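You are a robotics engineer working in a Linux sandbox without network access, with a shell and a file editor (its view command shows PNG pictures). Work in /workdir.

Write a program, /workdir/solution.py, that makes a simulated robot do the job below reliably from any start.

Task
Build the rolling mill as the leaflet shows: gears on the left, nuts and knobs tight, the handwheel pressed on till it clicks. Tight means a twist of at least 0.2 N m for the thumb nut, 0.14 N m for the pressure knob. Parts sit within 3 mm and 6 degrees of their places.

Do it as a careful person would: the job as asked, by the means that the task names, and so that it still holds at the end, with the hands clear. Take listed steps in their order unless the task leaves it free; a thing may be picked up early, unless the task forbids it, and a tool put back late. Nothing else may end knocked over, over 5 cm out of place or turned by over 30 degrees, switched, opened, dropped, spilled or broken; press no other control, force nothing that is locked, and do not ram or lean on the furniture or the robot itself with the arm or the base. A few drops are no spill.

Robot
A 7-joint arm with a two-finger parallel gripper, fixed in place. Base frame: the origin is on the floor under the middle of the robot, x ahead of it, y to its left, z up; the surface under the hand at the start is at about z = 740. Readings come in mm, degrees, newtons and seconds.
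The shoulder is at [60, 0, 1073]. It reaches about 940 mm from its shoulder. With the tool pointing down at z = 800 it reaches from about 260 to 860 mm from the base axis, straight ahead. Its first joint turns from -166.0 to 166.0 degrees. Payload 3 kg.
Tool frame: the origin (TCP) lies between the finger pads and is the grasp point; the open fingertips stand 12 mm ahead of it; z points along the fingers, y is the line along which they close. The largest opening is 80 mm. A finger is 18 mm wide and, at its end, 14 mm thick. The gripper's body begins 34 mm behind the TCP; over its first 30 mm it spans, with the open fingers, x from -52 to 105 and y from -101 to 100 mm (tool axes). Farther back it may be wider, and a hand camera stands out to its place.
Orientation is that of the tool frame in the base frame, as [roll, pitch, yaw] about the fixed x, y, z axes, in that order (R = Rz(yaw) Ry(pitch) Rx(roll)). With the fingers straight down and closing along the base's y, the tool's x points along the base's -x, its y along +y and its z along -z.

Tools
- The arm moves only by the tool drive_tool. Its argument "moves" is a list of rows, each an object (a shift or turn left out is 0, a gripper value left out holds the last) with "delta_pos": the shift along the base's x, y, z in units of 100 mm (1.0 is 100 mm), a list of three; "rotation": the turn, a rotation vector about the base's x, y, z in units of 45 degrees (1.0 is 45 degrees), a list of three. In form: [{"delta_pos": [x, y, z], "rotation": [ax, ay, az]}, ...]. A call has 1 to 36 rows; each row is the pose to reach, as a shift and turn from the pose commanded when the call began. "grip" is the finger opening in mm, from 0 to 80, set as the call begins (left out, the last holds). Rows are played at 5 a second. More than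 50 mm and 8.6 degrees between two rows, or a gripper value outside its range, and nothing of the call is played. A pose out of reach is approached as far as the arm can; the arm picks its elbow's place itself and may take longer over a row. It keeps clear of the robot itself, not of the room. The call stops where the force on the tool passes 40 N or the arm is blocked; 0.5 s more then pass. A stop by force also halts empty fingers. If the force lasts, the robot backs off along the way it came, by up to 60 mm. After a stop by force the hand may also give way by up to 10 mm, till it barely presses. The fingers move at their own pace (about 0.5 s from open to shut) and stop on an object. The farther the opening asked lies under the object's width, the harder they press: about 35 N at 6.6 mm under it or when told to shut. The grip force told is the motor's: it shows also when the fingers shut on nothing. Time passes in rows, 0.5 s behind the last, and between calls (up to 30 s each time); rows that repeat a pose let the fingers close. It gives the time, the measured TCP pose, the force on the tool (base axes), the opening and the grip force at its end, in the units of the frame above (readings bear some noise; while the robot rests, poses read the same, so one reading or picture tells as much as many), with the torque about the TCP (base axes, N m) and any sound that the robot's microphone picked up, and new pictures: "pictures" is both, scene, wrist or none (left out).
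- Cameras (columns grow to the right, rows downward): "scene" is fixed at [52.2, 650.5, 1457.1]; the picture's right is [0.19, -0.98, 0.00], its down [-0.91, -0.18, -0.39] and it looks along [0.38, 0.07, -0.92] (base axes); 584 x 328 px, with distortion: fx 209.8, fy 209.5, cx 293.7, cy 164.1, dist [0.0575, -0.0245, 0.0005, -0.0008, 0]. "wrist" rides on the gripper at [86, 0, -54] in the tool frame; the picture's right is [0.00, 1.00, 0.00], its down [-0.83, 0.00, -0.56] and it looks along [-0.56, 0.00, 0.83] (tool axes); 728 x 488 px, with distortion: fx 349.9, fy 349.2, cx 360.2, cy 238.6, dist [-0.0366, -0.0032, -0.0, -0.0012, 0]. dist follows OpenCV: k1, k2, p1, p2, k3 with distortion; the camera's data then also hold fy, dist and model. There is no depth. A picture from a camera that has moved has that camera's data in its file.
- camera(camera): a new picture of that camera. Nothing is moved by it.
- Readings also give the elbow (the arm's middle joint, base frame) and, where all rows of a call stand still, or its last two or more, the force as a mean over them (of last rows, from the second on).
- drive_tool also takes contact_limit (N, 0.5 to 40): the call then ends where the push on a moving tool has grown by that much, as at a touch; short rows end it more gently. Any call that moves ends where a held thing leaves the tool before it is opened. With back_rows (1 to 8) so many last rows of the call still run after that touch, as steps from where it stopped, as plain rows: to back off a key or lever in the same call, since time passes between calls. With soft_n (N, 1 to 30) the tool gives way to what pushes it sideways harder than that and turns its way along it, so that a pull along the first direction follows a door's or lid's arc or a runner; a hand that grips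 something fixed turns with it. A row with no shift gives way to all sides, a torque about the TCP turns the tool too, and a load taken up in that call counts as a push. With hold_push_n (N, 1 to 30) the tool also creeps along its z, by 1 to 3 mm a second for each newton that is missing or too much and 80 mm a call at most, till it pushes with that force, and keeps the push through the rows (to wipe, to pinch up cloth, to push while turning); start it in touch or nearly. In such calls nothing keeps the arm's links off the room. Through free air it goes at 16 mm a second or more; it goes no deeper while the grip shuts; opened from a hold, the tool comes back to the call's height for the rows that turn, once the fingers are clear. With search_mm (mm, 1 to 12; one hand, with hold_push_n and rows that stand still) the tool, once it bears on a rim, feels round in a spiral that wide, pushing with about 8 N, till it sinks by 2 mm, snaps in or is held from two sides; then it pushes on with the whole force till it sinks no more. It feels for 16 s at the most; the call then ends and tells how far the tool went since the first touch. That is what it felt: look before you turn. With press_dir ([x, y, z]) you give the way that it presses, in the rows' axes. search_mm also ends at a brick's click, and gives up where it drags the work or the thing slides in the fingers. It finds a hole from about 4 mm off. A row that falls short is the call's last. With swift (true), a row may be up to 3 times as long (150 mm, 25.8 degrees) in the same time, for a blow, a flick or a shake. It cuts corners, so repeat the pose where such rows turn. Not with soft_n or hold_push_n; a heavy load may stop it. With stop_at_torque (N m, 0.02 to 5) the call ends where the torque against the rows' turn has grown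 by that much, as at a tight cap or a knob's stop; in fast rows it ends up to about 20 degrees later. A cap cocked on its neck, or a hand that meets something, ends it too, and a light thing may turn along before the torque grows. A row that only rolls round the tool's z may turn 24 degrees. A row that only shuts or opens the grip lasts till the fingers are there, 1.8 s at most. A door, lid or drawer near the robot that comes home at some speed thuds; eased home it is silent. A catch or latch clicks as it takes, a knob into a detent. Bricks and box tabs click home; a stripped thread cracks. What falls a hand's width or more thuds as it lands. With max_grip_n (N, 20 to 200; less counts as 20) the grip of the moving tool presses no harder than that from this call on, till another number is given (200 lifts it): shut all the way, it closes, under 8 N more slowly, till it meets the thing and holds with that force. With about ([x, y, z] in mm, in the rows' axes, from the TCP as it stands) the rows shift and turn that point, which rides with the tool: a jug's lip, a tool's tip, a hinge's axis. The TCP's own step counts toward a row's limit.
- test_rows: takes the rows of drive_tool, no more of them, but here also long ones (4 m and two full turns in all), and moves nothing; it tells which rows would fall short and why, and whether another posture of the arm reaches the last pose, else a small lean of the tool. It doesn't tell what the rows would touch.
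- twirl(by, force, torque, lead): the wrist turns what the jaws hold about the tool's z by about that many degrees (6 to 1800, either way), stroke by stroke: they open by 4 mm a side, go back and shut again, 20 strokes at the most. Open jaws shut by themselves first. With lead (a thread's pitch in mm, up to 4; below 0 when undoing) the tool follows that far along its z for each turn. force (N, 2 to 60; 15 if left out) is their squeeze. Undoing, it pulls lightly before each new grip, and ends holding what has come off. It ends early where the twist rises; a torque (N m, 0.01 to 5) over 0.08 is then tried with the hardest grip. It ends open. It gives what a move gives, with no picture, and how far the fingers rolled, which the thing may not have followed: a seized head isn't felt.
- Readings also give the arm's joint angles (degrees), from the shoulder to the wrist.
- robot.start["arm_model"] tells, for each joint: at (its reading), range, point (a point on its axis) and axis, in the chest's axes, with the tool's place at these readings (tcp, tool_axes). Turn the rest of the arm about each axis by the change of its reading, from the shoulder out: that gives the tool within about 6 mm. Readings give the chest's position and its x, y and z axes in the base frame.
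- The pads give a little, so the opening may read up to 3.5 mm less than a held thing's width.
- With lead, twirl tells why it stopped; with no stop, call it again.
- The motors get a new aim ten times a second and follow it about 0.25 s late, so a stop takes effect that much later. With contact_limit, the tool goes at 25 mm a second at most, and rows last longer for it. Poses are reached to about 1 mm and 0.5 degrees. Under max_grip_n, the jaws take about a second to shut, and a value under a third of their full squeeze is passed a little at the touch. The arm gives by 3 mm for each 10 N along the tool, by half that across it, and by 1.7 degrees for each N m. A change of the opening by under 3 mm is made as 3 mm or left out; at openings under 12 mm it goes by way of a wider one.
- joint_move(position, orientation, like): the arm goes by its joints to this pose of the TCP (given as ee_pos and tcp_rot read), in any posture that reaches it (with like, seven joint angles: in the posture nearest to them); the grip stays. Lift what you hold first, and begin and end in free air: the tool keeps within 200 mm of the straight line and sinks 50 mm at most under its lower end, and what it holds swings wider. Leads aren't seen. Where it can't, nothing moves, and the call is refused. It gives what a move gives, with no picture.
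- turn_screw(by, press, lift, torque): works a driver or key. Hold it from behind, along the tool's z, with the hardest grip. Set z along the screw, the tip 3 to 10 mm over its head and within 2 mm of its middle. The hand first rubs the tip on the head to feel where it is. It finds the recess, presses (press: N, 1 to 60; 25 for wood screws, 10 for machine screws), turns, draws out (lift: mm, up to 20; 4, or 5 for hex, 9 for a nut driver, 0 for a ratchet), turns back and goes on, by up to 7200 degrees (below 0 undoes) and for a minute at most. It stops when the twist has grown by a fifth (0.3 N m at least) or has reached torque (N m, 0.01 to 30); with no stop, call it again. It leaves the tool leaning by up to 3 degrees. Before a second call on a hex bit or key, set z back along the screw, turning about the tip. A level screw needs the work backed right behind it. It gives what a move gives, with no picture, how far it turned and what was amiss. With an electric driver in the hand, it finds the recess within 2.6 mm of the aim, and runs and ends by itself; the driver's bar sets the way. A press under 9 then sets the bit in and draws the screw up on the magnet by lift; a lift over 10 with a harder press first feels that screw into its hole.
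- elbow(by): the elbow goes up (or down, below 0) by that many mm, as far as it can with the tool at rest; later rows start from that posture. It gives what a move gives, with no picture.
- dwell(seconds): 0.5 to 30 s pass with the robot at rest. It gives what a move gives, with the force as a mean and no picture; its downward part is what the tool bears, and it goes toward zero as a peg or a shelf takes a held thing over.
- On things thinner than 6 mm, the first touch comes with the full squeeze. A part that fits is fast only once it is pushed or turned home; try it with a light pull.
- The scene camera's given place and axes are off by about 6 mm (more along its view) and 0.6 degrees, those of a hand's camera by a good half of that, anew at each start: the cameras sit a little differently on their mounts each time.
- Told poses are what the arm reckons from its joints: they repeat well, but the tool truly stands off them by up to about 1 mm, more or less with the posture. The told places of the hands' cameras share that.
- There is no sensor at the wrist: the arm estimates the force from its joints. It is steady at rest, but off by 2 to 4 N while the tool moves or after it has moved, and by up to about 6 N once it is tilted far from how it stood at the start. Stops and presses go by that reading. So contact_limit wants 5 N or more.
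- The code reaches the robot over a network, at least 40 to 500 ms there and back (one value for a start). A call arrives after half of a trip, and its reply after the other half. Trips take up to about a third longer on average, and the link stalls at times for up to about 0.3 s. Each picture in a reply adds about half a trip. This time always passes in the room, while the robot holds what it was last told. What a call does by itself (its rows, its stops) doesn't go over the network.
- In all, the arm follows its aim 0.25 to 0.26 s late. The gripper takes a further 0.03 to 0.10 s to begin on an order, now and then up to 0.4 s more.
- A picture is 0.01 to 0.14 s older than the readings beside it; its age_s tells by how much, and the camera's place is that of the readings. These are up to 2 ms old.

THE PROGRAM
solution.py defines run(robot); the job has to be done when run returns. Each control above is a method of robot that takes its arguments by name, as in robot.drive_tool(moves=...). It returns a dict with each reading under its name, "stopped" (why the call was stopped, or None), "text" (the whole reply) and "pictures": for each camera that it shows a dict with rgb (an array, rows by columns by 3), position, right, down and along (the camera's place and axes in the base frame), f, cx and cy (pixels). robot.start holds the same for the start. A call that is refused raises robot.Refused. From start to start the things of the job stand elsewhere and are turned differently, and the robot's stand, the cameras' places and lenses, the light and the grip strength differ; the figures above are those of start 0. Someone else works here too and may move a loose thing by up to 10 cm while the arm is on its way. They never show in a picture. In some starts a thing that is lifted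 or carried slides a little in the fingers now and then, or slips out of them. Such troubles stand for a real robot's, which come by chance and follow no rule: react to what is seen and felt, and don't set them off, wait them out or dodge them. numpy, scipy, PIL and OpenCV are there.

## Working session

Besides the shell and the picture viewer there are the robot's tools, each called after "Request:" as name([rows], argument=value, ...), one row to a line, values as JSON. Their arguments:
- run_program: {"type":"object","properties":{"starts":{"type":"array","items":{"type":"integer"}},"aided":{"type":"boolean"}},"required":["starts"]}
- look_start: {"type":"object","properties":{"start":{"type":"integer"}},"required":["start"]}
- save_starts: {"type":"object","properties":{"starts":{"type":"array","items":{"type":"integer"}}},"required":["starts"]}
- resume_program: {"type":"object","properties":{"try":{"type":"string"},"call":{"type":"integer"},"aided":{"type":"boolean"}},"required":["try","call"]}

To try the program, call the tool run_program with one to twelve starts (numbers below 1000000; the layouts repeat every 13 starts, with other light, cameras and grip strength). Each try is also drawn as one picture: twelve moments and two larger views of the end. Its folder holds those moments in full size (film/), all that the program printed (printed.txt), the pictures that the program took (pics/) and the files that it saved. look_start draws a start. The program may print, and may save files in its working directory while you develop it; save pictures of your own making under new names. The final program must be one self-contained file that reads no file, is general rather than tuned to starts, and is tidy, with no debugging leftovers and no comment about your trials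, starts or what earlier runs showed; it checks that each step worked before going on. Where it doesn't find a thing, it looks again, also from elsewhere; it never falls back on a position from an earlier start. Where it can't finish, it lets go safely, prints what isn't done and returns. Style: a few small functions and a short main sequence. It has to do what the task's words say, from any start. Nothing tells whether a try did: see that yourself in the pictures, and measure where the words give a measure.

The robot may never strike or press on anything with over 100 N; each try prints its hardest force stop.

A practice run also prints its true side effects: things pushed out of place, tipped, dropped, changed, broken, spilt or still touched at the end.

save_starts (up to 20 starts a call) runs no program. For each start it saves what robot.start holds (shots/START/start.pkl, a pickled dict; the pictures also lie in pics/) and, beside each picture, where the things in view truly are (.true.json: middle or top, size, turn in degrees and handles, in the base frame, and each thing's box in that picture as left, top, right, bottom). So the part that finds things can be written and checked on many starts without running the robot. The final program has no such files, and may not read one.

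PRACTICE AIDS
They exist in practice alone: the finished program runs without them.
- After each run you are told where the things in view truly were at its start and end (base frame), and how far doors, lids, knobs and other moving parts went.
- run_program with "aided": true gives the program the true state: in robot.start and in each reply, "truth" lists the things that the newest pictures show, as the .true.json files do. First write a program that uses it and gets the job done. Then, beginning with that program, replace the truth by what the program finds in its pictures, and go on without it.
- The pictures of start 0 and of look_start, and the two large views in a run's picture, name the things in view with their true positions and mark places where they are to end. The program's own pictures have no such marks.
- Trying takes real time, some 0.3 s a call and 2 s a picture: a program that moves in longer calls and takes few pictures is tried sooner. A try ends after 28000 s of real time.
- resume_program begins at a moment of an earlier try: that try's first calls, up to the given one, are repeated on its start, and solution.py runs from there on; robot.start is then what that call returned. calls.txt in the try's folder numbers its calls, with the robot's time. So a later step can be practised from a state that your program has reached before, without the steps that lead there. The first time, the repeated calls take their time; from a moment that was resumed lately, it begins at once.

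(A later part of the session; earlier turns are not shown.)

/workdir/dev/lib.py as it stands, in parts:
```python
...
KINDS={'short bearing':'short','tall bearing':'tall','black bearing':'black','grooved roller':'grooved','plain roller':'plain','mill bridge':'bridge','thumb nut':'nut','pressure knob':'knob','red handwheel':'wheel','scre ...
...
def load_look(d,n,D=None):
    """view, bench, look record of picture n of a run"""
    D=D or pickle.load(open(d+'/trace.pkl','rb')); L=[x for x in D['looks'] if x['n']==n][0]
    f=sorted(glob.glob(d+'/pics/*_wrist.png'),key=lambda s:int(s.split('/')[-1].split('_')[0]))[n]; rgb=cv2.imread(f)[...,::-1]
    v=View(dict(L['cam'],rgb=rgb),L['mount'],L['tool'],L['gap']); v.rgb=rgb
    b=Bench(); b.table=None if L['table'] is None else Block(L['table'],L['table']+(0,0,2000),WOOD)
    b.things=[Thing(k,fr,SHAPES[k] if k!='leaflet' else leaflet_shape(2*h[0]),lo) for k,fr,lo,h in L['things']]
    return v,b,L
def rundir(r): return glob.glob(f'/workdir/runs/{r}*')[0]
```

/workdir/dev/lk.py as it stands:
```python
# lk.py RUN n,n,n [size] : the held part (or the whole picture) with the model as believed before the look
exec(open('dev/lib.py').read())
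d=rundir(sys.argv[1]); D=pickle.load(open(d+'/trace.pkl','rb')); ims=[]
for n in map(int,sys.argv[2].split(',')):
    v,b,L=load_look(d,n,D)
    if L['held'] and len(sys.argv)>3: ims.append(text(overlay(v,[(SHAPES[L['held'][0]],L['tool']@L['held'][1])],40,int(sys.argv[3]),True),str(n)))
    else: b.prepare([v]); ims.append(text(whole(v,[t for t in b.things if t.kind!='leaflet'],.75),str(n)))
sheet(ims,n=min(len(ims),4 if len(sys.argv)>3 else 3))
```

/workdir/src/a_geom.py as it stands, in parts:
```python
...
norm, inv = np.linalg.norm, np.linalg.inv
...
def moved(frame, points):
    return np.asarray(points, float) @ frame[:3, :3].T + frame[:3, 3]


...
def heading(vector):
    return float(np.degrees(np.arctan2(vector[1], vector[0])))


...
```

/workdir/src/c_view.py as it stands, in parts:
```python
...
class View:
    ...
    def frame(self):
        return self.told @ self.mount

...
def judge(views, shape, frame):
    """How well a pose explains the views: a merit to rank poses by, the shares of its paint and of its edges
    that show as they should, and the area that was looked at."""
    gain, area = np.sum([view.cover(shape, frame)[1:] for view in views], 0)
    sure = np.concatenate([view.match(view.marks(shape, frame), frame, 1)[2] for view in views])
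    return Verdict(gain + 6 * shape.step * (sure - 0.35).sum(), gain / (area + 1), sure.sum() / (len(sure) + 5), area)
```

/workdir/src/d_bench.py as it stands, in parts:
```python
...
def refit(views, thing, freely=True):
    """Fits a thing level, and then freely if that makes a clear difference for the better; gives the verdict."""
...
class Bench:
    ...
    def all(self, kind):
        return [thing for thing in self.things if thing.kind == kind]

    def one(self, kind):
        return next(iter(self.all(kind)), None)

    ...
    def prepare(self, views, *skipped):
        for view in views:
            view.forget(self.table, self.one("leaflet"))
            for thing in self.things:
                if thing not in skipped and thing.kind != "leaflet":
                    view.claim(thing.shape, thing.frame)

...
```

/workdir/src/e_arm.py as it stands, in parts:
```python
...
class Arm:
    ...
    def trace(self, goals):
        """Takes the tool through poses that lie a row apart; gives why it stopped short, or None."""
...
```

```bash
cd /workdir; grep -n 'STEP\|! ' runs/027_start26/log.txt | cut -c1-100 | head -40; awk '/STEP 9 /{n=1} n>=1' runs/027_start26/log.txt | awk '/> insert/{m=1} m' | head -75 | grep -v "grip'" | cut -c1-175
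```

```text
47:> mount short [47.5  0.  26. ] STEP 0 at call 40
131:> mount short [-47.5  -0.   26. ] STEP 1 at call 94
187:> mount grooved [ 0.  0. 44.] STEP 2 at call 132
226:> mount tall [47.5  0.  44. ] STEP 3 at call 157
279:> mount tall [-47.5  -0.   44. ] STEP 4 at call 192
335:> mount plain [ 0.  0. 77.] STEP 5 at call 230
376:> mount black [47.5  0.  77.5] STEP 6 at call 257
428:> mount black [-47.5  -0.   77.5] STEP 7 at call 291
482:> mount bridge [  0.   0. 106.] STEP 8 at call 327
530:> mount nut [ 47.5  26.5 117.5] STEP 9 at call 361
668:> mount nut [-47.5 -26.5 117.5] STEP 10 at call 473
805:> mount knob [ 47.5   0.  156.5] STEP 11 at call 584
840: ! set_down the screw holder is no longer where it was
848:  ! set_down the screw holder is no longer where it was
849: ! recover the screw holder is no longer where it was
857:  ! set_down the screw holder is no longer where it was
858: ! recover the screw holder is no longer where it was
866:  ! set_down the screw holder is no longer where it was
867: ! recover the screw holder is no longer where it was
875:  ! set_down the screw holder is no longer where it was
876: ! recover the screw holder is no longer where it was
884:  ! set_down the screw holder is no longer where it was
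885: ! recover the screw holder is no longer where it was
893:  ! set_down the screw holder is no longer where it was
894: ! recover the screw holder is no longer where it was
902:  ! set_down the screw holder is no longer where it was
903: ! recover the screw holder is no longer where it was
904:! mount the pressure knob could not be mounted
912: ! set_down the screw holder is no longer where it was
913:! recover the screw holder is no longer where it was
921: ! set_down the screw holder is no longer where it was
922:! recover the screw holder is no longer where it was
930: ! set_down the screw holder is no longer where it was
931:! recover the screw holder is no longer where it was
 > insert 
  . 377 692s d6  [-165.6  -20.7  170.6] t0 F [ 0.5 -1.  -1.3] g 25.3 q97,37,-12,90,9,54,-23  
  . 378 696s d19  [ 47.5  25.7 169.6] t0 F [-0.6  0.   0. ] g 25.3 q64,24,6,111,-3,45,-168  
  . 379 697s d2  [ 47.6  25.7 163.9] t0 F [-0.8 -1.2 -0.2] g 25.3 q64,24,6,111,-4,45,-168  
  . 380 pic 61
  > check_hold 
  < check_hold tcp in part [-1.   0.  14.1] pivot 0.2 err[-0.2 -0.1 -1.1] tilt 0/0 p0.85 e0.43 mill refit [-0.4  0.3] 0.1 cpu0.1
  . 381 698s d3  [ 47.5  25.8 151.7] t0 F [ 1.1 -0.3  0.9] g 25.3 q64,26,6,111,-4,43,-168  
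  . 382 700s d2  [ 47.5  25.6 150.2] t0 F [ 0.7 -0.5  0. ] g 25.3 q64,26,6,111,-4,44,-168  
  . 383 701s d12 {'contact_limit': 7.0} [ 47.9  25.6 145.1] t0 F [-0.7 -1.2  1.2] g 25.3 q64,26,6,111,-4,43,-168  stopped in row 5: the force on the tool changed by as much as
  . 384 702s d10 {'contact_limit': 5.8} [ 47.9  25.6 144.9] t0 F [-0.1 -0.9  1.1] g 25.3 q64,26,6,111,-4,43,-168  stopped in row 3: the force on the tool changed by as much as
  . 385 703s d3  [ 47.7  25.3 160.5] t0 F [-0.5 -1.8 -1.8] g 25.3 q64,25,7,111,-4,45,-168  
 < insert False left [-0.3  0.  28.9] cpu0.5
 > insert 
  . 386 705s d2  [ 48.   24.9 169.5] t0 F [ 0.5  0.  -1.8] g 25.3 q63,24,7,111,-4,46,-168  
  . 387 706s d2  [ 47.7  25.9 170.4] t0 F [ 0.1 -1.4 -1.7] g 25.3 q63,24,7,111,-4,46,-168  
  . 388 707s d2  [ 47.4  26.1 164. ] t0 F [-0.2  0.1 -0.5] g 25.3 q63,25,7,111,-4,45,-168  
  . 389 pic 62
  > check_hold 
  < check_hold tcp in part [-1.   0.  14.1] pivot 0.2 err[-0.4  0.2 -1. ] tilt 0/1 p0.85 e0.45 mill refit [-0.1  0.1] 0.1 cpu0.1
  . 390 708s d3  [ 47.5  24.9 150.9] t0 F [0.2 0.  0.2] g 25.3 q63,26,7,111,-5,44,-167  
  . 391 709s d2  [ 47.7  25.8 151.8] t0 F [ 0.1 -1.  -1. ] g 25.3 q63,26,7,111,-4,44,-168  
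  . 392 711s d13 {'contact_limit': 7.0} [ 47.6  26.1 145.6] t0 F [ 0.2 -2.5  1.4] g 25.3 q63,26,7,111,-4,43,-168  stopped in row 5: the force on the tool changed by as much as
  . 393 712s d10 {'contact_limit': 5.0} [ 47.7  26.1 145.4] t0 F [ 1.3 -0.9  0.3] g 25.2 q63,26,8,111,-4,43,-168  stopped in row 3: the force on the tool changed by as much as
  . 394 713s d3  [ 48.   25.8 161.6] t0 F [-0.1 -0.4 -1.3] g 25.2 q62,25,8,111,-4,45,-168  
 < insert False left [ 0.2 -0.3 30. ] cpu0.2
 > insert 
  . 395 714s d2  [ 47.9  25.8 170.6] t0 F [-0.8 -1.8 -0.5] g 25.2 q62,24,8,111,-4,46,-168  
  . 396 715s d2  [ 47.3  26.  169.6] t0 F [ 0.8 -1.4 -1.6] g 25.2 q62,24,8,111,-5,45,-167  
  . 397 716s d2  [ 48.2  25.3 164.4] t0 F [-0.2 -1.1  1.6] g 25.2 q62,24,8,111,-5,45,-167  
  . 398 pic 63
  > check_hold 
  < check_hold tcp in part [-1.   0.  14.1] pivot 0.2 err[-0.2  0.2 -0.5] tilt 0/2 p0.86 e0.41 mill refit [-0.1  0.3] 0.1 cpu0.1
  . 399 718s d3  [ 47.6  25.1 150.7] t0 F [ 0.  -0.9  0.5] g 25.2 q62,26,8,111,-5,44,-167  
  . 400 719s d2  [ 47.6  25.1 150.6] t0 F [ 0.3 -0.8  0.6] g 25.2 q62,26,8,111,-5,44,-167  
  . 401 721s d12 {'contact_limit': 7.0} [ 48.1  25.3 139.7] t0 F [ 0.5 -1.1  1.8] g 25.1 q62,27,8,112,-6,42,-166  stopped in row 9: the force on the tool changed by as much as
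  . 402 722s d7 {'contact_limit': 5.8} [ 48.1  25.3 139.7] t0 F [ 0.5 -1.1  1.8] g 25.1 q62,27,8,112,-6,42,-166  stopped in row 3: the force on the tool changed by as much as 
  . 403 727s d16 {'stop_at_torque': 0.3} [ 48.7  26.3 138.5] t0 F [-2.  -5.5  1. ] g 25.1 q104,33,-36,110,27,46,74  
  . 404 729s d6 {'contact_limit': 7.0} [ 48.6  26.3 138.5] t0 F [-0.8 -2.8  0. ] g 25.1 q103,33,-36,110,26,46,74  stopped in row 5: the force on the tool changed by as much as
 < insert True left [-0.7  0.   6.9] cpu0.2
 > tighten 
  . 407 735s d12  [ 48.6  27.5 138.8] t0 F [-0.1 -1.   1. ] g 34.2 q62,27,8,111,-5,42,-154  
  . 408 736s d3  [ 47.5  26.  133.4] t0 F [-0.3 -0.2  0.9] g 34.2 q63,28,8,111,-5,42,-154  
  . 409 737s d2  [ 47.6  26.8 133.4] t0 F [-0.1 -1.4  1.3] g 34.2 q62,28,8,112,-5,41,-154  
  . 411 744s d15 {'stop_at_torque': 0.3} [ 47.2  25.7 132.5] t0 F [ 0.4 -6.1  1.9] g 26.0 q103,33,-35,110,27,45,74  
  . 413 749s d12  [ 46.8  26.5 132.1] t0 F [-0.9 -1.1 -0.3] g 34.0 q61,28,10,111,-7,41,-153  
  . 414 750s d2  [ 47.2  26.4 133.6] t0 F [ 0.4 -2.1 -0.5] g 34.0 q60,28,10,111,-7,41,-154  
  . 415 751s d2  [ 47.7  26.4 133.7] t0 F [ 0.  -0.8  1.1] g 34.0 q61,28,10,111,-7,42,-153  
  . 417 757s d15 {'stop_at_torque': 0.3} [ 47.5  25.8 133.3] t1 F [ 0.5 -6.5  1.3] g 24.6 q101,33,-34,110,25,45,74  
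  . 419 762s d12  [ 46.9  26.8 133.4] t1 F [-0.4 -2.1  0.5] g 34.7 q58,28,12,111,-8,42,-155  
  . 420 763s d2  [ 47.2  26.5 133.1] t0 F [-0.2 -1.   0.4] g 34.7 q59,28,12,111,-8,41,-154  
  . 422 768s d15 {'stop_at_torque': 0.3} [ 47.3  25.8 132.2] t0 F [ 3.  -6.7  2.5] g 24.9 q102,33,-34,110,25,44,74  
  . 424 773s d12  [ 47.2  27.  132. ] t1 F [ 0.2 -1.2  0.1] g 33.9 q60,28,10,111,-8,42,-154  
  . 425 774s d2  [ 46.9  25.8 133.6] t0 F [ 0.1 -1.6 -0.3] g 33.9 q60,28,11,111,-8,41,-154  
  . 426 775s d2  [ 47.7  27.  133.5] t0 F [-0.3 -1.4 -0.6] g 33.9 q60,28,11,111,-8,41,-154  
  . 428 780s d15 {'stop_at_torque': 0.3} [ 47.   25.6 132.6] t0 F [ 0.5 -4.7  1.2] g 25.3 q101,32,-33,110,25,44,74  
  . 430 784s d12  [ 46.7  26.4 132.6] t0 F [ 0.3 -0.2 -0.5] g 34.4 q59,28,11,111,-8,42,-154  
  . 431 785s d2  [ 47.2  26.4 133.8] t0 F [-1.2 -0.2 -0.6] g 34.4 q59,28,11,111,-8,42,-154  
  . 433 790s d15 {'stop_at_torque': 0.3} [ 47.5  25.9 132.2] t0 F [-0.3 -2.6  0.9] g 24.9 q101,32,-33,111,25,44,74  
  . 435 795s d12  [ 47.2  27.7 132.1] t1 F [0.6 0.  0.5] g 33.9 q59,28,11,112,-8,40,-153  
  . 436 796s d2  [ 47.7  26.1 134.5] t0 F [-0.2 -0.5  0.4] g 33.9 q59,28,11,111,-8,42,-154  
  . 437 797s d2  [ 47.7  25.8 133.2] t0 F [-0.2 -1.2  0.9] g 33.9 q59,28,11,111,-8,42,-154  
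```

```bash
cd /workdir; export OMP_NUM_THREADS=1; cat > dev/ranks.py <<'E'
exec(open('dev/lib.py').read())
for d in sorted(glob.glob('runs/027_*'))+sorted(glob.glob('runs/025_*')):
    try: D=pickle.load(open(d+'/trace.pkl','rb'))
    except Exception as e: continue
    seen={}
    for L in D['looks'][:19]:
        for t in L['truth'] or []:
            if t['name'] in KINDS and t['tilt']>5: seen[(t['name'],tuple(np.round(np.array(t['centre'])/20)))]=t['tilt']
    print(d[5:],int(d.split('start')[1])%13,[(KINDS[k[0]],v) for k,v in seen.items()])
E
python3 dev/ranks.py
```

```text
027_start25 12 [('grooved', 90), ('plain', 90), ('knob', 72), ('knob', 72)]
027_start26 0 [('grooved', 90), ('plain', 90), ('knob', 72), ('knob', 72)]
027_start27 1 [('grooved', 90), ('plain', 90), ('knob', 72), ('knob', 72)]
027_start28 2 [('grooved', 90), ('plain', 90), ('knob', 72)]
027_start29 3 [('grooved', 90), ('plain', 90), ('knob', 72)]
027_start30 4 [('grooved', 90), ('plain', 90), ('knob', 72)]
027_start31 5 [('grooved', 90), ('plain', 90), ('knob', 72)]
```

```bash
cd /workdir; awk '/STEP 9 /{n=1} n>=1' runs/027_start26/log.txt | awk '/> tighten/{m=1} m' | head -80 | grep -E "torque|feel" | cut -c1-200 | sed -n '8,20p'; for s in 28 29; do echo == $s; awk '/STEP 11 /{n=1} n>=1' runs/027_start$s/log.txt | grep -v '^ *\. ' | cut -c1-150 | head -48; done
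```

```text
  . 451 824s d15 {'stop_at_torque': 0.3} [ 47.5  27.1 132.8] t0 F [1.7 2.3 0.3] g 25.1 q85,29,-16,111,12,42,-2  stopped in row 11: the torque grew by the amount asked; the commanded 
  . 457 833s d10 {'stop_at_torque': 0.3} [ 47.9  26.5 133.7] t0 F [ 1.5 -3.   0.1] g 24.6 q58,28,12,111,-9,42,-150  stopped in row 6: the torque grew by the amount asked; the commanded p
  . 463 840s d10 {'stop_at_torque': 0.3} [ 47.9  25.9 132.5] t0 F [0.2 0.3 0. ] g 25.2 q53,29,17,112,-12,41,-171  stopped in row 3: the torque grew by the amount asked; the commanded p
  > feel_top 
  < feel_top high 1.9 cpu0.1
== 28
> mount knob [ 47.5   0.  156.5] STEP 11 at call 711
 > locate knob
  > review knob[291.4  -1.8  29.9] r0 err[ 0.2  1.1 -0.1] tilt 0/0
  < review knob[290.9  -2.3  29.9] r0 err[-0.3  0.6 -0.1] tilt 0/0 cpu1.0
  > update 
  < update missing [] cpu0.1
 < locate knob[290.9  -2.3  29.9] r0 err[-0.3  0.6 -0.1] tilt 0/0 cpu2.7
 > take w32.2 open 52.2 skew 0 cost 0
 < take tcp in part [-0.8  0.  -4.8] pivot 0.0 err[ 0.2 -0.4 30.2] tilt 0/0 cpu0.3
 > insert 
  > check_hold 
  < check_hold tcp in part [-0.7  0.   2.9] pivot 0.0 err[ 0.5 -0.1 -1.1] tilt 0/0 p0.91 e0.48 mill refit [-0.   0.1] 0.4 cpu0.1
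 < insert False left [-1.5  1.  24.3] cpu0.5
 > insert 
  > check_hold 
  < check_hold tcp in part [-0.7  0.   2.9] pivot 0.0 err[ 0.3  0.4 -1. ] tilt 0/0 p0.93 e0.49 mill refit [0.3 0.3] 0.4 cpu0.1
 < insert False left [-1.3  0.7 25.2] cpu0.7
 > insert 
  > check_hold 
  < check_hold tcp in part [-0.7  0.   2.9] pivot 0.0 err[ 0.4 -0.4 -0.7] tilt 0/1 p0.93 e0.45 mill refit [0.2 0.4] 0.4 cpu0.1
 < insert False left [-0.9  0.  24.8] cpu0.7
 > recover 
  > set_down 
   > check_hold 
   < check_hold tcp in part [-0.7  0.   2.9] pivot 0.0 err[-0.5 -0.  -1.6] tilt 0/3 p0.59 e0.42 mill refit [ 0. -0.] 0.0 cpu0.1
  < set_down  cpu0.3
 < recover  cpu0.3
 > locate knob
  > review knob[293.6  68.2  29.9] r0 err[-0.5  0.3 -0.1] tilt 0/0
  < review knob[293.8  68.2  29.9] r0 err[-0.3  0.4 -0.1] tilt 0/0 cpu1.0
  > update 
  < update missing [] cpu0.1
 < locate knob[293.8  68.2  29.9] r0 err[-0.3  0.4 -0.1] tilt 0/0 cpu1.8
 > take w32.2 open 52.2 skew 0 cost 0
 < take tcp in part [-0.4  0.  -5.2] pivot 0.1 err[ 0.6 -0.2 29.9] tilt 0/0 cpu0.3
 > insert 
  > check_hold 
  < check_hold tcp in part [-0.4  0.  -5.2] pivot 0.1 err[-0.2  0.1  0.4] tilt 0/1 p0.93 e0.25 mill refit [0.1 0.1] 0.4 cpu0.1
 < insert False left [ 0.3 -0.1 25.9] cpu0.5
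 > insert 
  > check_hold 
  < check_hold tcp in part [-0.4  0.  -5.2] pivot 0.1 err[ 0.5 -0.4  0.3] tilt 0/1 p0.93 e0.24 mill refit [-0.   0.1] 0.4 cpu0.1
 < insert True left [-2.4 -1.3  9.4] cpu0.3
 > tighten 
  > feel_top 
  < feel_top high 1.6 cpu0.1
 < tighten  cpu0.3
< mount  cpu9.3
== 29
> mount knob [ 47.5   0.  156.5] STEP 11 at call 690
 > locate knob
  > review knob[299.9 147.7  29.9] r0 err[-0.3 -0.2 -0.1] tilt 0/0
  < review knob[299.7 148.3  29.9] r0 err[-0.5  0.4 -0.1] tilt 0/0 cpu1.1
  > update 
  < update missing [] cpu0.1
 < locate knob[299.7 148.3  29.9] r0 err[-0.5  0.4 -0.1] tilt 0/0 cpu2.5
 > take w32.2 open 52.2 skew 0 cost 0
 < take tcp in part [ 0.1 -0.  -4.3] pivot 0.2 err[-0.6 -0.6 29.3] tilt 0/0 cpu0.2
 > insert 
  > check_hold 
  < check_hold tcp in part [ 0.1 -0.  -4.3] pivot 0.2 err[-1.   0.   0.4] tilt 0/1 p0.91 e0.37 mill refit [-0.2  0.3] 0.3 cpu0.1
 < insert False left [ 0.1 -0.4 25.4] cpu0.5
 > insert 
  > check_hold 
  < check_hold tcp in part [ 0.1 -0.  -4.3] pivot 0.2 err[-0.6  0.5  0.5] tilt 0/1 p0.91 e0.42 mill refit [-0.2  0.3] 0.3 cpu0.1
 < insert False left [-1.   0.2 25.6] cpu0.3
 > insert 
  > check_hold 
  < check_hold tcp in part [ 0.1 -0.  -4.3] pivot 0.2 err[-1.3  0.1  0. ] tilt 0/1 p0.90 e0.35 mill refit [-0.1  0.2] 0.3 cpu0.1
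 < insert False left [ 0.2  0.2 26. ] cpu0.3
 > recover 
  > set_down 
   > check_hold 
   < check_hold tcp in part [ 0.1 -0.  -4.3] pivot 0.2 err[-2.  -0.6  0. ] tilt 0/3 p0.59 e0.32 mill refit [0. 0.] 0.0 cpu0.1
  < set_down  cpu0.6
 < recover  cpu0.6
 > locate knob
  > review knob[299.9 147.9  29.9] r0 err[-1.7 -1.4 -0.1] tilt 0/0
  < review knob[301.  149.5  29.9] r0 err[-0.6  0.2 -0.1] tilt 0/0 cpu1.0
  > update 
  < update missing [] cpu0.1
 < locate knob[301.  149.5  29.9] r0 err[-0.6  0.2 -0.1] tilt 0/0 cpu1.6
 > take w32.2 open 52.2 skew 0 cost 0
 < take tcp in part [ 0.7 -0.  -5.3] pivot 0.3 err[-0.6 -0.2 30.3] tilt 0/0 cpu0.2
 > insert 
  > check_hold 
  < check_hold tcp in part [ 0.7 -0.  -5.3] pivot 0.3 err[-0.6 -0.8  0.4] tilt 0/0 p0.92 e0.18 mill refit [-0.2  0.4] 0.3 cpu0.1
 < insert True left [ 0.9 -0.   9.1] cpu0.4
 > tighten 
  > feel_top 
  < feel_top high 1.0 cpu0.1
 < tighten  cpu0.3
< mount  cpu7.7
> mount knob [-47.5  -0.  156.5] STEP 12 at call 833
 > locate knob
  > review knob[378.3 -17.3  11.8] r1 err[ 0.5  0.3 -0.2] tilt 72/72
  < review knob[377.9 -17.4  11.8] r1 err[ 0.   0.2 -0.2] tilt 72/72 cpu1.0
```

```bash
cd /workdir; awk '/STEP 12 /{n=1} n>=1' runs/027_start29/log.txt | sed -n '12,60p' | cut -c1-170; echo; cat runs/029_start29/log.txt | cut -c1-170 | head -40
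```

```text
  > review knob[378.3 -17.3  11.8] r1 err[ 0.5  0.3 -0.2] tilt 72/72
  < review knob[377.9 -17.4  11.8] r1 err[ 0.   0.2 -0.2] tilt 72/72 cpu1.0
  > update 
  < update missing [] cpu0.1
 < locate knob[377.9 -17.4  11.8] r1 err[ 0.   0.2 -0.2] tilt 72/72 cpu2.1
 > plan_move 
 < plan_move to [298.9 148.3  55.5] holder cpu0.2
 > take w32.2 open 52.2 skew 0 cost 32
  . 843 1580s d3 {'grip': 52.2} [356.2 -32.6 132. ] t2 F [-0.2 -1.8 -1.8] g 52.7 q38,20,-4,123,5,38,43  
  . 844 1585s d21  [359.  -19.5  87.3] t34 F [-0.1  0.  -1.2] g 52.7 q44,28,-4,120,-55,41,-46  
  . 845 1586s d2  [359.9 -18.2  84.9] t36 F [-0.3 -0.4 -1.4] g 52.7 q45,29,-3,119,-57,42,-50  
  . 846 1587s d2  [359.5 -19.3  62.4] t36 F [ 0.  -0.5 -0.1] g 52.7 q45,32,-4,119,-59,40,-48  
  . 847 pic 94
  . 848 1588s d2  [360.  -18.7  52.8] t36 F [ 0.2 -1.3 -0.9] g 52.7 q45,33,-4,118,-59,40,-48  
  . 849 1589s d2  [359.6 -18.7  52.7] t36 F [-0.1 -0.7 -1.7] g 52.7 q45,33,-4,118,-59,40,-47  
  . 850 1592s d10 {'contact_limit': 9.0} [359.2 -18.2  18. ] t36 F [ 0.4 -0.6  0.2] g 52.7 q45,38,-5,116,-62,38,-44  
  . 851 1593s d3 {'grip': 0.0} [359.3 -18.3  18.1] t36 F [ 0.6 -0.4  0.4] g 32.4 q45,38,-5,116,-62,38,-44  
  . 852 1595s d5  [359.4 -18.7  48.2] t36 F [ 0.1 -1.9 -1.9] g 32.4 q45,34,-4,118,-60,39,-47  
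 < take tcp in part [-0.2  0.  -5.8] pivot 36.1 err[ 0.3  0.5 29.9] tilt 72/72 cpu0.3
 > set_down 
  . 853 1596s d3  [359.6 -19.   84.9] t36 F [-0.2 -0.5 -1.1] g 32.4 q44,29,-3,120,-58,42,-50  
  . 854 1599s d11  [299.4 148.5  84.1] t36 F [ 0.4 -2.1 -1.6] g 32.4 q10,63,37,73,4,57,-102  
  . 855 1600s d2  [298.8 148.   77.8] t36 F [ 0.6 -0.9 -1.8] g 32.4 q10,63,37,73,4,56,-103  
  . 856 pic 95
  > check_hold 
  < check_hold tcp in part [-0.2  0.  -5.8] pivot 36.1 err[-1.6  0.3 -0. ] tilt 0/1 p0.92 e0.42 mill refit [1.1 0.7] 0.4 cpu0.2
 ! set_down the screw holder is no longer where it was
 > recover 
  . 857 1602s d4  [298.2 148.2 118. ] t36 F [ 0.3 -0.9 -2.2] g 32.4 q9,59,38,75,4,58,-102  
  > set_down 
   . 858 1604s d2  [301.2 147.6  76.8] t36 F [ 0.   0.4 -0.3] g 32.4 q10,63,37,73,4,57,-103  
   . 859 pic 96
   > check_hold 
   < check_hold tcp in part [-0.2  0.  -5.8] pivot 36.1 err[-1.3  0.4 -1. ] tilt 0/1 p0.89 e0.55 mill refit [0.1 0.2] 0.3 cpu0.2
   . 860 1605s d3  [302.3 148.6  64.8] t36 F [-0.2 -0.9 -1.1] g 32.4 q10,65,36,72,4,56,-103  
   . 861 1606s d2  [301.8 147.8  65.2] t36 F [ 0.4 -0.7 -1.1] g 32.4 q10,64,36,73,4,56,-103  
   . 862 1608s d10 {'contact_limit': 7.0} [302.  148.1  61. ] t36 F [-0.3 -0.9  0.8] g 32.4 q10,65,36,72,4,56,-103  stopped in row 5: the force on the tool changed by as 
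   . 863 1609s d8 {'contact_limit': 5.1} [302.1 148.   61. ] t36 F [-0.5 -1.1  0.4] g 32.4 q10,65,36,72,4,56,-103  stopped in row 3: the force on the tool changed by as m
  ! set_down the pressure knob did not go into the screw holder
 ! recover the pressure knob did not go into the screw holder
 > recover 
  . 864 1611s d4  [302.3 147.4 101.2] t36 F [ 0.7 -0.5 -1.3] g 32.4 q9,61,37,74,4,58,-102  
  > set_down 
   . 865 1612s d2  [301.3 147.8  77. ] t36 F [ 0.5 -1.2 -1.8] g 32.4 q9,64,37,73,4,56,-103  
   . 866 pic 97
   > check_hold 
   < check_hold tcp in part [-0.2  0.  -5.8] pivot 36.1 err[-1.4 -0.7 -0.8] tilt 0/0 p0.81 e0.41 mill refit [-0.3  0.2] 0.3 cpu0.2
   . 867 1614s d3  [302.7 148.4  64.4] t36 F [-0.1 -1.4 -0.3] g 32.4 q10,65,36,72,3,56,-103  
   . 868 1615s d2  [302.  149.1  64.3] t36 F [ 0.6 -1.2 -0.3] g 32.4 q10,65,36,72,3,56,-103  

TRIAL 0 0 3 8
. 1 1345s d8 {'contact_limit': 7.0} [ 46.9  -0.1 165.2] t1 F [ 1.2 -0.6  1.1] g 32.4 q34,29,33,109,-21,48,-162  stopped in row 5: the force on the tool changed by as much
. 2 1346s d6 {'contact_limit': 5.0} [ 46.9  -0.1 165.2] t1 F [ 1.6 -0.6  0.3] g 32.4 q34,29,33,109,-21,48,-161  stopped in row 3: the force on the tool changed by as much
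. 3 1355s d3 {'hold_push_n': 8, 'search_mm': 3} [ 46.3   2.  162.1] t1 F [0.  0.  0.3] g 32.4 q34,30,33,109,-21,48,-162  stopped in row 3: it sank and bears again, or is 
   TEXT time_s: 1355.0 | ee_pos: [327.2, 566.1, 902.1] | tcp_rot: [180.0, 0.7, 60.0] | contact_force: [0.0, 0.0, 0.3] | mean force: [-0.03, -0.94, 6.81] | torque: [0.08, 
. 4 1356s d4  [ 46.6   2.  171.9] t1 F [ 0.4 -0.3 -2.4] g 32.4 q34,29,34,108,-21,49,-162  
TRIAL 1.5 0 3 8
. 5 1358s d2  [ 48.8   0.3 170.4] t1 F [ 0.5 -0.2 -2.2] g 32.4 q34,29,34,109,-21,49,-162  
. 6 1359s d2  [ 48.6   0.1 167.6] t1 F [ 0.3 -0.6 -1.5] g 32.4 q34,29,34,109,-21,48,-162  
. 7 1360s d2  [ 48.6   0.2 167.7] t1 F [ 0.5 -0.6 -1.6] g 32.4 q34,29,34,109,-21,48,-162  
. 8 1361s d8 {'contact_limit': 7.0} [ 48.9   0.1 165.4] t1 F [0.6 0.1 0.3] g 32.4 q34,29,34,110,-22,48,-162  stopped in row 5: the force on the tool changed by as much as
. 9 1363s d6 {'contact_limit': 5.1} [ 48.9   0.1 165.4] t1 F [0.2 0.2 1.2] g 32.4 q34,29,34,109,-22,48,-161  stopped in row 3: the force on the tool changed by as much as
. 10 1376s d3 {'hold_push_n': 8, 'search_mm': 3} [ 46.4   1.4 162.7] t0 F [ 0.7 -0.3 -1.9] g 32.4 q33,30,34,109,-22,48,-160  stopped in row 3: it sank and bears again, or
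   TEXT time_s: 1376.3 | ee_pos: [326.9, 565.6, 902.7] | tcp_rot: [179.8, 0.2, 59.1] | contact_force: [0.7, -0.3, -1.9] | mean force: [-0.09, -0.42, 6.26] | torque: [0.1,
. 11 1378s d4  [ 46.7   1.6 172. ] t0 F [ 1.2 -1.  -1.7] g 32.4 q33,29,34,109,-22,49,-160  
TRIAL 0 2 3 8
. 12 1379s d2  [ 47.1   2.5 170.4] t1 F [-0.6 -1.  -1.8] g 32.4 q33,29,34,108,-22,49,-161  
. 13 1380s d2  [ 48.    1.8 168.1] t1 F [-0.8 -0.6 -1.2] g 32.4 q33,30,34,109,-22,49,-161  
. 14 1381s d2  [ 46.9   2.3 167.9] t1 F [ 0.5 -0.8 -1.9] g 32.4 q33,29,34,109,-22,48,-160  
. 15 1383s d8 {'contact_limit': 7.0} [ 47.1   1.9 165.2] t1 F [ 0.5 -0.9 -1.1] g 32.4 q33,30,34,109,-23,48,-160  stopped in row 5: the force on the tool changed by as muc
. 16 1384s d6 {'contact_limit': 6.2} [ 46.9   1.8 165. ] t1 F [ 0.6 -0.6 -1.7] g 32.4 q33,30,34,109,-23,48,-160  stopped in row 3: the force on the tool changed by as muc
. 17 1388s d3 {'hold_push_n': 8, 'search_mm': 3} [ 46.4   1.6 162.7] t0 F [ 1.2 -0.4 -1.1] g 32.4 q33,30,34,109,-23,48,-160  stopped in row 3: it sank and bears again, or
   TEXT time_s: 1387.8 | ee_pos: [327.0, 565.8, 902.7] | tcp_rot: [179.6, 0.2, 59.6] | contact_force: [1.2, -0.4, -1.1] | mean force: [0.17, -2.71, 6.05] | torque: [0.15,
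. 18 1389s d4  [ 46.6   1.8 172.1] t0 F [ 0.5 -0.8 -1.9] g 32.4 q33,29,35,109,-22,49,-161  
TRIAL -1.5 -1.5 4 8
. 19 1390s d2  [ 45.3  -1.1 170.2] t0 F [ 1.4 -0.2 -1.5] g 32.4 q33,29,35,110,-22,49,-161  
. 20 1391s d2  [ 46.1  -1.8 168.2] t0 F [ 0.8  0.3 -1.9] g 32.4 q33,29,35,110,-22,48,-161  
. 21 1393s d8 {'contact_limit': 7.0} [ 46.2  -1.8 165.9] t0 F [ 0.4  0.2 -0.9] g 32.4 q33,29,35,110,-22,48,-161  stopped in row 4: the force on the tool changed by as muc
. 22 1394s d6 {'contact_limit': 6.0} [ 46.3  -1.7 165.9] t0 F [ 1.  -0.2 -1.2] g 32.4 q33,29,35,110,-22,48,-161  stopped in row 3: the force on the tool changed by as muc
. 23 1403s d3 {'hold_push_n': 8, 'search_mm': 4} [ 46.4   1.4 163.2] t0 F [ 1.6 -0.1 -0.6] g 32.4 q32,30,35,109,-23,48,-160  stopped in row 3: it sank and bears again, or
   TEXT time_s: 1403.0 | ee_pos: [326.9, 565.6, 903.2] | tcp_rot: [-180.0, 0.3, 59.8] | contact_force: [1.6, -0.1, -0.6] | mean force: [0.57, -1.39, 6.39] | torque: [0.22
. 24 1404s d4  [ 46.5   1.4 172.3] t0 F [ 1.   0.2 -3.1] g 32.4 q32,29,36,109,-22,49,-161  
TRIAL 2.5 -1 4 8
. 25 1406s d2  [ 49.5  -0.9 170.3] t1 F [ 0.6 -0.3 -2.3] g 32.4 q32,29,36,109,-22,49,-161  
. 26 1407s d2  [ 50.3  -0.2 168.2] t0 F [-0.9 -0.8 -1.1] g 32.4 q32,29,35,110,-23,48,-161  
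. 27 1408s d2  [ 50.   -1.5 167.8] t1 F [ 1.2 -0.7 -2.6] g 32.4 q32,29,35,110,-23,48,-160  
. 28 1409s d8 {'contact_limit': 7.0} [ 50.1  -1.4 166.4] t1 F [ 0.5 -0.4  0.3] g 32.4 q32,29,35,110,-23,48,-160  stopped in row 4: the force on the tool changed by as muc
. 29 1410s d7 {'contact_limit': 5.0} [ 50.1  -1.4 166.4] t1 F [ 0.5 -0.4  0.8] g 32.4 q32,29,35,110,-23,48,-160  stopped in row 3: the force on the tool changed by as muc
. 30 1424s d3 {'hold_push_n': 8, 'search_mm': 4} [ 46.1   2.1 163.3] t1 F [-0.5 -0.5 -0.8] g 32.4 q32,31,36,108,-24,49,-160  stopped in row 3: it sank and bears again, or
   TEXT time_s: 1424.2 | ee_pos: [327.1, 566.3, 903.3] | tcp_rot: [179.6, 0.8, 59.3] | contact_force: [-0.5, -0.5, -0.8] | mean force: [-0.12, -0.9, 6.11] | torque: [0.16
```

```bash
cd /workdir; grep -h TEXT runs/029_start29/log.txt | head -1 | cut -c300-900; grep -A3 -B2 "search_mm" runs/030_start30/log.txt | cut -c1-260 | head -24;  grep -h "TEXT" runs/030_start30/log.txt runs/028_start30/log.txt | cut -c1-300 | sort | uniq -c
```

```text
.8, 159.0, 1311.9] | joints allow a turn about the tool's z of: [330.0, -70.0] | the tool went since the first touch: [0.8, 1.8, -2.9] | chest position: 
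. 2 117s d8 {'contact_limit': 9.0} [ 46.8  -0.6 118.1] t0 F [-0.5 -0.1  2.2] g 24.8 q90,41,-35,101,30,49,-4  stopped in row 6: the force on the tool changed by as much as was aske
. 3 118s d5 {'contact_limit': 6.1} [ 46.8  -0.7 118. ] t0 F [-0.2  0.   1.6] g 24.8 q90,41,-35,101,30,49,-4  stopped in row 3: the force on the tool changed by as much as was aske
. 4 123s d3 {'hold_push_n': 8, 'search_mm': 3} [ 47.7  -2.4 116.1] t0 F [0.6 0.1 0.8] g 24.8 q90,40,-34,102,30,47,-4  stopped in row 3: it sank and bears again, or is held from two sides; 
   TEXT stopped in row 3: it sank and bears again, or is held from two sides; the commanded pose is now the measured one
. 5 126s d10 {'contact_limit': 24.0} [ 47.1  -1.6 109.9] t0 F [-2.3 -2.2 17.2] g 24.8 q89,41,-34,102,30,46,-4  
. 6 127s d6 {'contact_limit': 7.6} [ 47.1  -1.7 100. ] t1 F [-2.5 -3.9 19.2] g 24.8 q89,42,-33,102,31,45,-5  
--
. 12 135s d8 {'contact_limit': 9.0} [ 47.3   0.5 119.3] t1 F [-0.2 -0.5 -0.2] g 24.8 q89,41,-34,100,30,49,-4  stopped in row 6: the force on the tool changed by as much as was aske
. 13 137s d6 {'contact_limit': 8.1} [ 47.4   0.3 119. ] t1 F [-0.8 -0.6 -0.8] g 24.8 q89,41,-34,100,29,49,-4  stopped in row 4: the force on the tool changed by as much as was aske
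. 14 144s d3 {'hold_push_n': 8, 'search_mm': 3} [ 46.9  -2.4 115.5] t0 F [ 0.1  1.9 -1.4] g 24.8 q89,40,-34,102,29,47,-3  stopped in row 3: it sank and bears again, or is held from two sides; 
   TEXT stopped in row 3: it sank and bears again, or is held from two sides; the commanded pose is now the measured one
. 15 146s d9 {'contact_limit': 24.0} [ 47.3  -1.6 109.8] t0 F [-3.4 -3.6 19.2] g 24.8 q89,41,-33,101,29,46,-3  
. 16 147s d3  [ 47.4  -1.7 109.8] t0 F [-0.9  0.5  8.3] g 24.8 q89,41,-33,102,29,46,-3  
--
. 22 155s d8 {'contact_limit': 9.0} [ 47.3  -1.6 116.4] t1 F [-0.5  0.  -0.9] g 24.8 q88,40,-32,101,27,48,-3  stopped in row 8: the force on the tool changed by as much as was aske
. 23 156s d4 {'contact_limit': 9.4} [ 47.3  -1.6 116.4] t1 F [-0.6  0.1  0.1] g 24.8 q88,40,-32,101,27,48,-2  stopped in row 4: the force on the tool changed by as much as was aske
. 24 161s d3 {'hold_push_n': 8, 'search_mm': 3} [ 47.5  -2.6 115.7] t0 F [0.9 0.4 0.3] g 24.8 q87,39,-32,102,27,47,-2  stopped in row 3: it sank and bears again, or is held from two sides; 
   TEXT stopped in row 3: it sank and bears again, or is held from two sides; the commanded pose is now the measured one
. 25 163s d9 {'contact_limit': 24.0} [ 47.1  -1.7 109.6] t0 F [-1.3 -4.  18.4] g 24.8 q87,40,-31,102,27,46,-2  
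. 26 165s d6 {'contact_limit': 5.9} [ 47.1  -1.7 100.3] t0 F [-2.4 -5.1 20.3] g 24.8 q86,41,-30,101,28,45,-3  
--
. 33 174s d8 {'contact_limit': 9.0} [ 47.2   2.6 120.1] t0 F [-0.8  0.3  1.4] g 24.8 q87,40,-32,100,27,48,-2  stopped in row 7: the force on the tool changed by as much as was aske
. 34 175s d6 {'contact_limit': 7.4} [ 46.8   2.3 120.2] t1 F [-0.8 -0.3  3. ] g 24.8 q87,40,-32,100,27,49,-2  stopped in row 4: the force on the tool changed by as much as was aske
. 35 187s d3 {'hold_push_n': 8, 'search_mm': 3} [ 47.1  -1.6 115. ] t2 F [0.5 0.9 2.2] g 24.8 q86,40,-30,100,25,49,-1  stopped in row 3: it sank and bears again, or is held from two sides; 
      9    TEXT stopped in row 3: it sank and bears again, or is held from two sides; the commanded pose is now the measured one
```

```bash
cd /workdir; grep -l -i "snap" runs/*/printed.txt runs/*/log.txt 2>/dev/null; grep -n -B12 -A4 -i "snap" $(grep -l -i "snap" runs/0[01]*/printed.txt runs/02[0-3]*/printed.txt | tail -1) | cut -c1-220 | head -50
```

```text
runs/023_start12/printed.txt
43-grip [203.1 -77.1  27.1] F [-0.8 -1.6  2.1] gap 23.5
44-lift [203.4 -77.7  77. ] F [-0.8 -1.4  0.7] gap 23.5
45-[ 1.8   0.08 27.5 ] 0.4433572197988768
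46-[0. 0. 1.] [-20.91  44.21   0.   117.98  70.05  96.25  16.7 ]
49-before [126.6  -0.2  76.5] F [ 2.  -2.2  1.1] gap 23.5
50-[-23.1, 44.4, 2.3, 118.1, 69.3, 95.0, 17.1]
51-touch [96.8  0.3 76.8] F [ 2.4 -2.1  1.5] gap 23.5
52-[([530.0, 77.0, 817.0], -163.0, 90)]
53-push [95.3  1.1 76.9] F [ 2.6 -2.2  1.2] gap 23.5
54-push [93.5  0.4 76.7] F [ 3.  -2.9  0.9] gap 23.5
55:push [92.3  0.4 76.4] F [ 3.4 -5.1  1. ] gap 23.5 heard: snap
56-push [92.2  0.5 76.5] F [ 2.4 -9.2 -0.6] gap 23.5
57-push [92.   0.5 76.5] F [  2.3 -12.8   0. ] gap 23.5
58-push [92.   0.6 76.5] F [  1.1 -15.    0.5] gap 23.5
59-push [92.   0.6 76.5] F [  0.8 -19.    0.9] gap 23.5
```

```bash
cd /workdir; export OMP_NUM_THREADS=1; cat > dev/h1.py <<'E'
exec(open('dev/lib.py').read())
import re
for r in sys.argv[1:]:
    d=rundir(r); D=pickle.load(open(d+'/trace.pkl','rb')); txt=open(d+'/log.txt').read()
    txt=txt[txt.find('STEP 11'):]
    prev=None
    for n in [int(x) for x in re.findall(r'pic (\d+)',txt)][:14]:
        v,b,L=load_look(d,n,D); h=b.one('holder'); t=[x for x in L['truth'] if x['name']=='screw holder']
        if not t or not h: continue
        if L['held']:
            k=min(b.all('knob'),key=lambda k:norm(k.frame[:3,3]-L['tool'][:3,3]))
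        e0=moved(inv(h.frame),t[0]['centre'])[:2]; b.prepare([v],h); v0=judge([v],h.shape,h.frame); vd=refit([v],h); e1=moved(inv(h.frame),t[0]['centre'])[:2]
        print(r,n,'held' if L['held'] else '',e0,e1,round((heading(h.frame[:,0])-t[0]['yaw']+45)%90-45,1),'p%.2f e%.2f a%.0f'%v0[1:],'p%.2f e%.2f a%.0f'%vd[1:])
E
python3 dev/h1.py 027_start29 027_start26 027_start28; python3 dev/lk.py 027_start29 95,96,86
```

```text
027_start29 81  [-0.53 -0.3 ] [-1.17  0.07] 0.1 p0.82 e0.60 a5266 p0.81 e0.82 a5298
027_start29 82  [-0.53 -0.3 ] [-0.44  0.2 ] -0.0 p0.96 e0.72 a4421 p0.96 e0.77 a4414
027_start29 83  [-0.53 -0.3 ] [-0.44 -0.36] 0.1 p0.93 e0.71 a5819 p0.93 e0.73 a5839
027_start29 84 held [-0.53 -0.3 ] [-0.45  0.06] -0.1 p0.32 e0.64 a629 p0.32 e0.73 a621
027_start29 85 held [-0.53 -0.3 ] [-0.61  0.26] -0.0 p0.38 e0.64 a824 p0.38 e0.76 a810
027_start29 86 held [-0.53 -0.3 ] [-0.25  0.05] -0.3 p0.30 e0.63 a603 p0.31 e0.71 a593
027_start29 87 held [-0.53 -0.3 ] [-1.7  -0.01] -0.0 p0.79 e0.24 a5656 p0.80 e0.73 a5675
027_start29 88  [-1.7  -0.01] [-0.86  0.16] -0.1 p0.79 e0.53 a5377 p0.81 e0.82 a5334
027_start29 89  [-1.7  -0.01] [-0.3   0.52] -0.1 p0.94 e0.31 a4338 p0.95 e0.77 a4366
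027_start29 90  [-1.7  -0.01] [-0.51  0.03] -0.1 p0.94 e0.28 a5753 p0.94 e0.71 a5789
027_start29 91 held [-1.7  -0.01] [-0.49  0.56] -0.2 p0.24 e0.44 a666 p0.30 e0.76 a623
027_start29 92  [-1.7  -0.01] [0.05 0.5 ] -0.5 p0.97 e0.25 a3355 p0.95 e0.79 a3308
027_start29 93  [-1.7  -0.01] [-0.73 -0.68] -0.3 p0.85 e0.41 a5006 p0.86 e0.88 a4993
027_start29 94  [-1.7  -0.01] [-0.93  0.02] 1.6 p0.96 e0.38 a1498 p0.92 e0.41 a1553
027_start26 70  [-1.43  0.84] [-1.03  1.52] 0.3 p0.91 e0.70 a4538 p0.91 e0.82 a4530
027_start26 71  [-1.43  0.84] [-1.77  0.61] -0.1 p0.86 e0.60 a6411 p0.86 e0.68 a6401
027_start26 72  [-1.43  0.84] [-0.83  0.02] 0.0 p0.97 e0.35 a4128 p0.99 e0.80 a4067
027_start26 73 held [-1.43  0.84] [-3.2  0.3] 0.6 p0.48 e0.09 a4706 p0.48 e0.28 a4718
027_start26 74 held [-3.2  0.3] [-4.39 -0.38] 0.1 p0.47 e0.23 a4688 p0.46 e0.40 a4704
027_start26 75 held [-4.39 -0.38] [-3.95 -0.84] -0.1 p0.47 e0.38 a4736 p0.47 e0.45 a4721
027_start26 76 held [-3.95 -0.84] [-4.1  -0.85] 0.0 p0.47 e0.41 a4699 p0.47 e0.42 a4695
027_start26 77 held [-4.1  -0.85] [-4.28 -1.11] -0.1 p0.45 e0.40 a4665 p0.45 e0.43 a4663
027_start26 78 held [-4.28 -1.11] [-4.4  -1.08] -0.1 p0.45 e0.39 a4683 p0.45 e0.40 a4679
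027_start26 79 held [-4.4  -1.08] [-4.18 -0.85] -0.1 p0.46 e0.43 a4675 p0.47 e0.45 a4676
027_start26 80 held [-4.18 -0.85] [-4.1  -0.83] 0.0 p0.47 e0.43 a4700 p0.47 e0.43 a4693
027_start26 81 held [-4.1  -0.83] [-3.65 -0.86] 0.1 p0.47 e0.39 a4697 p0.47 e0.44 a4686
027_start26 82 held [-3.65 -0.86] [-3.78 -0.94] -0.1 p0.47 e0.45 a4707 p0.47 e0.47 a4715
027_start26 83 held [-3.78 -0.94] [-4.1  -0.63] -0.0 p0.47 e0.35 a4692 p0.47 e0.42 a4699
027_start28 95  [-0.23  0.7 ] [-1.18 -0.19] 0.2 p0.81 e0.39 a5313 p0.79 e0.75 a5357
027_start28 96  [-0.23  0.7 ] [-0.05  0.37] 0.1 p0.97 e0.76 a5340 p0.97 e0.82 a5327
027_start28 97  [-0.23  0.7 ] [0.05 0.01] 0.2 p0.86 e0.59 a4461 p0.86 e0.77 a4473
027_start28 98 held [-0.23  0.7 ] [-0.68  0.95] -0.0 p0.69 e0.79 a4604 p0.67 e0.86 a4637
027_start28 99 held [-0.23  0.7 ] [-0.5   1.11] 0.0 p0.71 e0.81 a5096 p0.69 e0.85 a5127
027_start28 100 held [-0.23  0.7 ] [-0.5   1.19] 0.0 p0.70 e0.80 a5061 p0.69 e0.85 a5074
027_start28 101 held [-0.23  0.7 ] [-0.82  0.21] 0.1 p0.81 e0.45 a5713 p0.82 e0.81 a5729
027_start28 102  [-0.82  0.21] [-0.33  0.31] 0.1 p0.95 e0.59 a5131 p0.95 e0.77 a5128
027_start28 103  [-0.82  0.21] [-0.3   0.92] 0.2 p0.88 e0.62 a3730 p0.88 e0.81 a3748
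027_start28 104  [-0.82  0.21] [0.14 0.05] 0.2 p0.95 e0.30 a5715 p0.95 e0.76 a5746
027_start28 105 held [-0.82  0.21] [-0.92  1.11] -0.0 p0.66 e0.78 a4680 p0.65 e0.86 a4676
027_start28 106 held [-0.82  0.21] [-0.71  1.01] 0.0 p0.64 e0.79 a4640 p0.64 e0.86 a4579
027_start28 107  [-0.82  0.21] [-0.34  0.41] 0.1 p0.96 e0.68 a6134 p0.95 e0.80 a6141
027_start28 108  [-0.82  0.21] [-0.42 -0.32] 0.2 p0.88 e0.71 a5084 p0.87 e0.87 a5091
```

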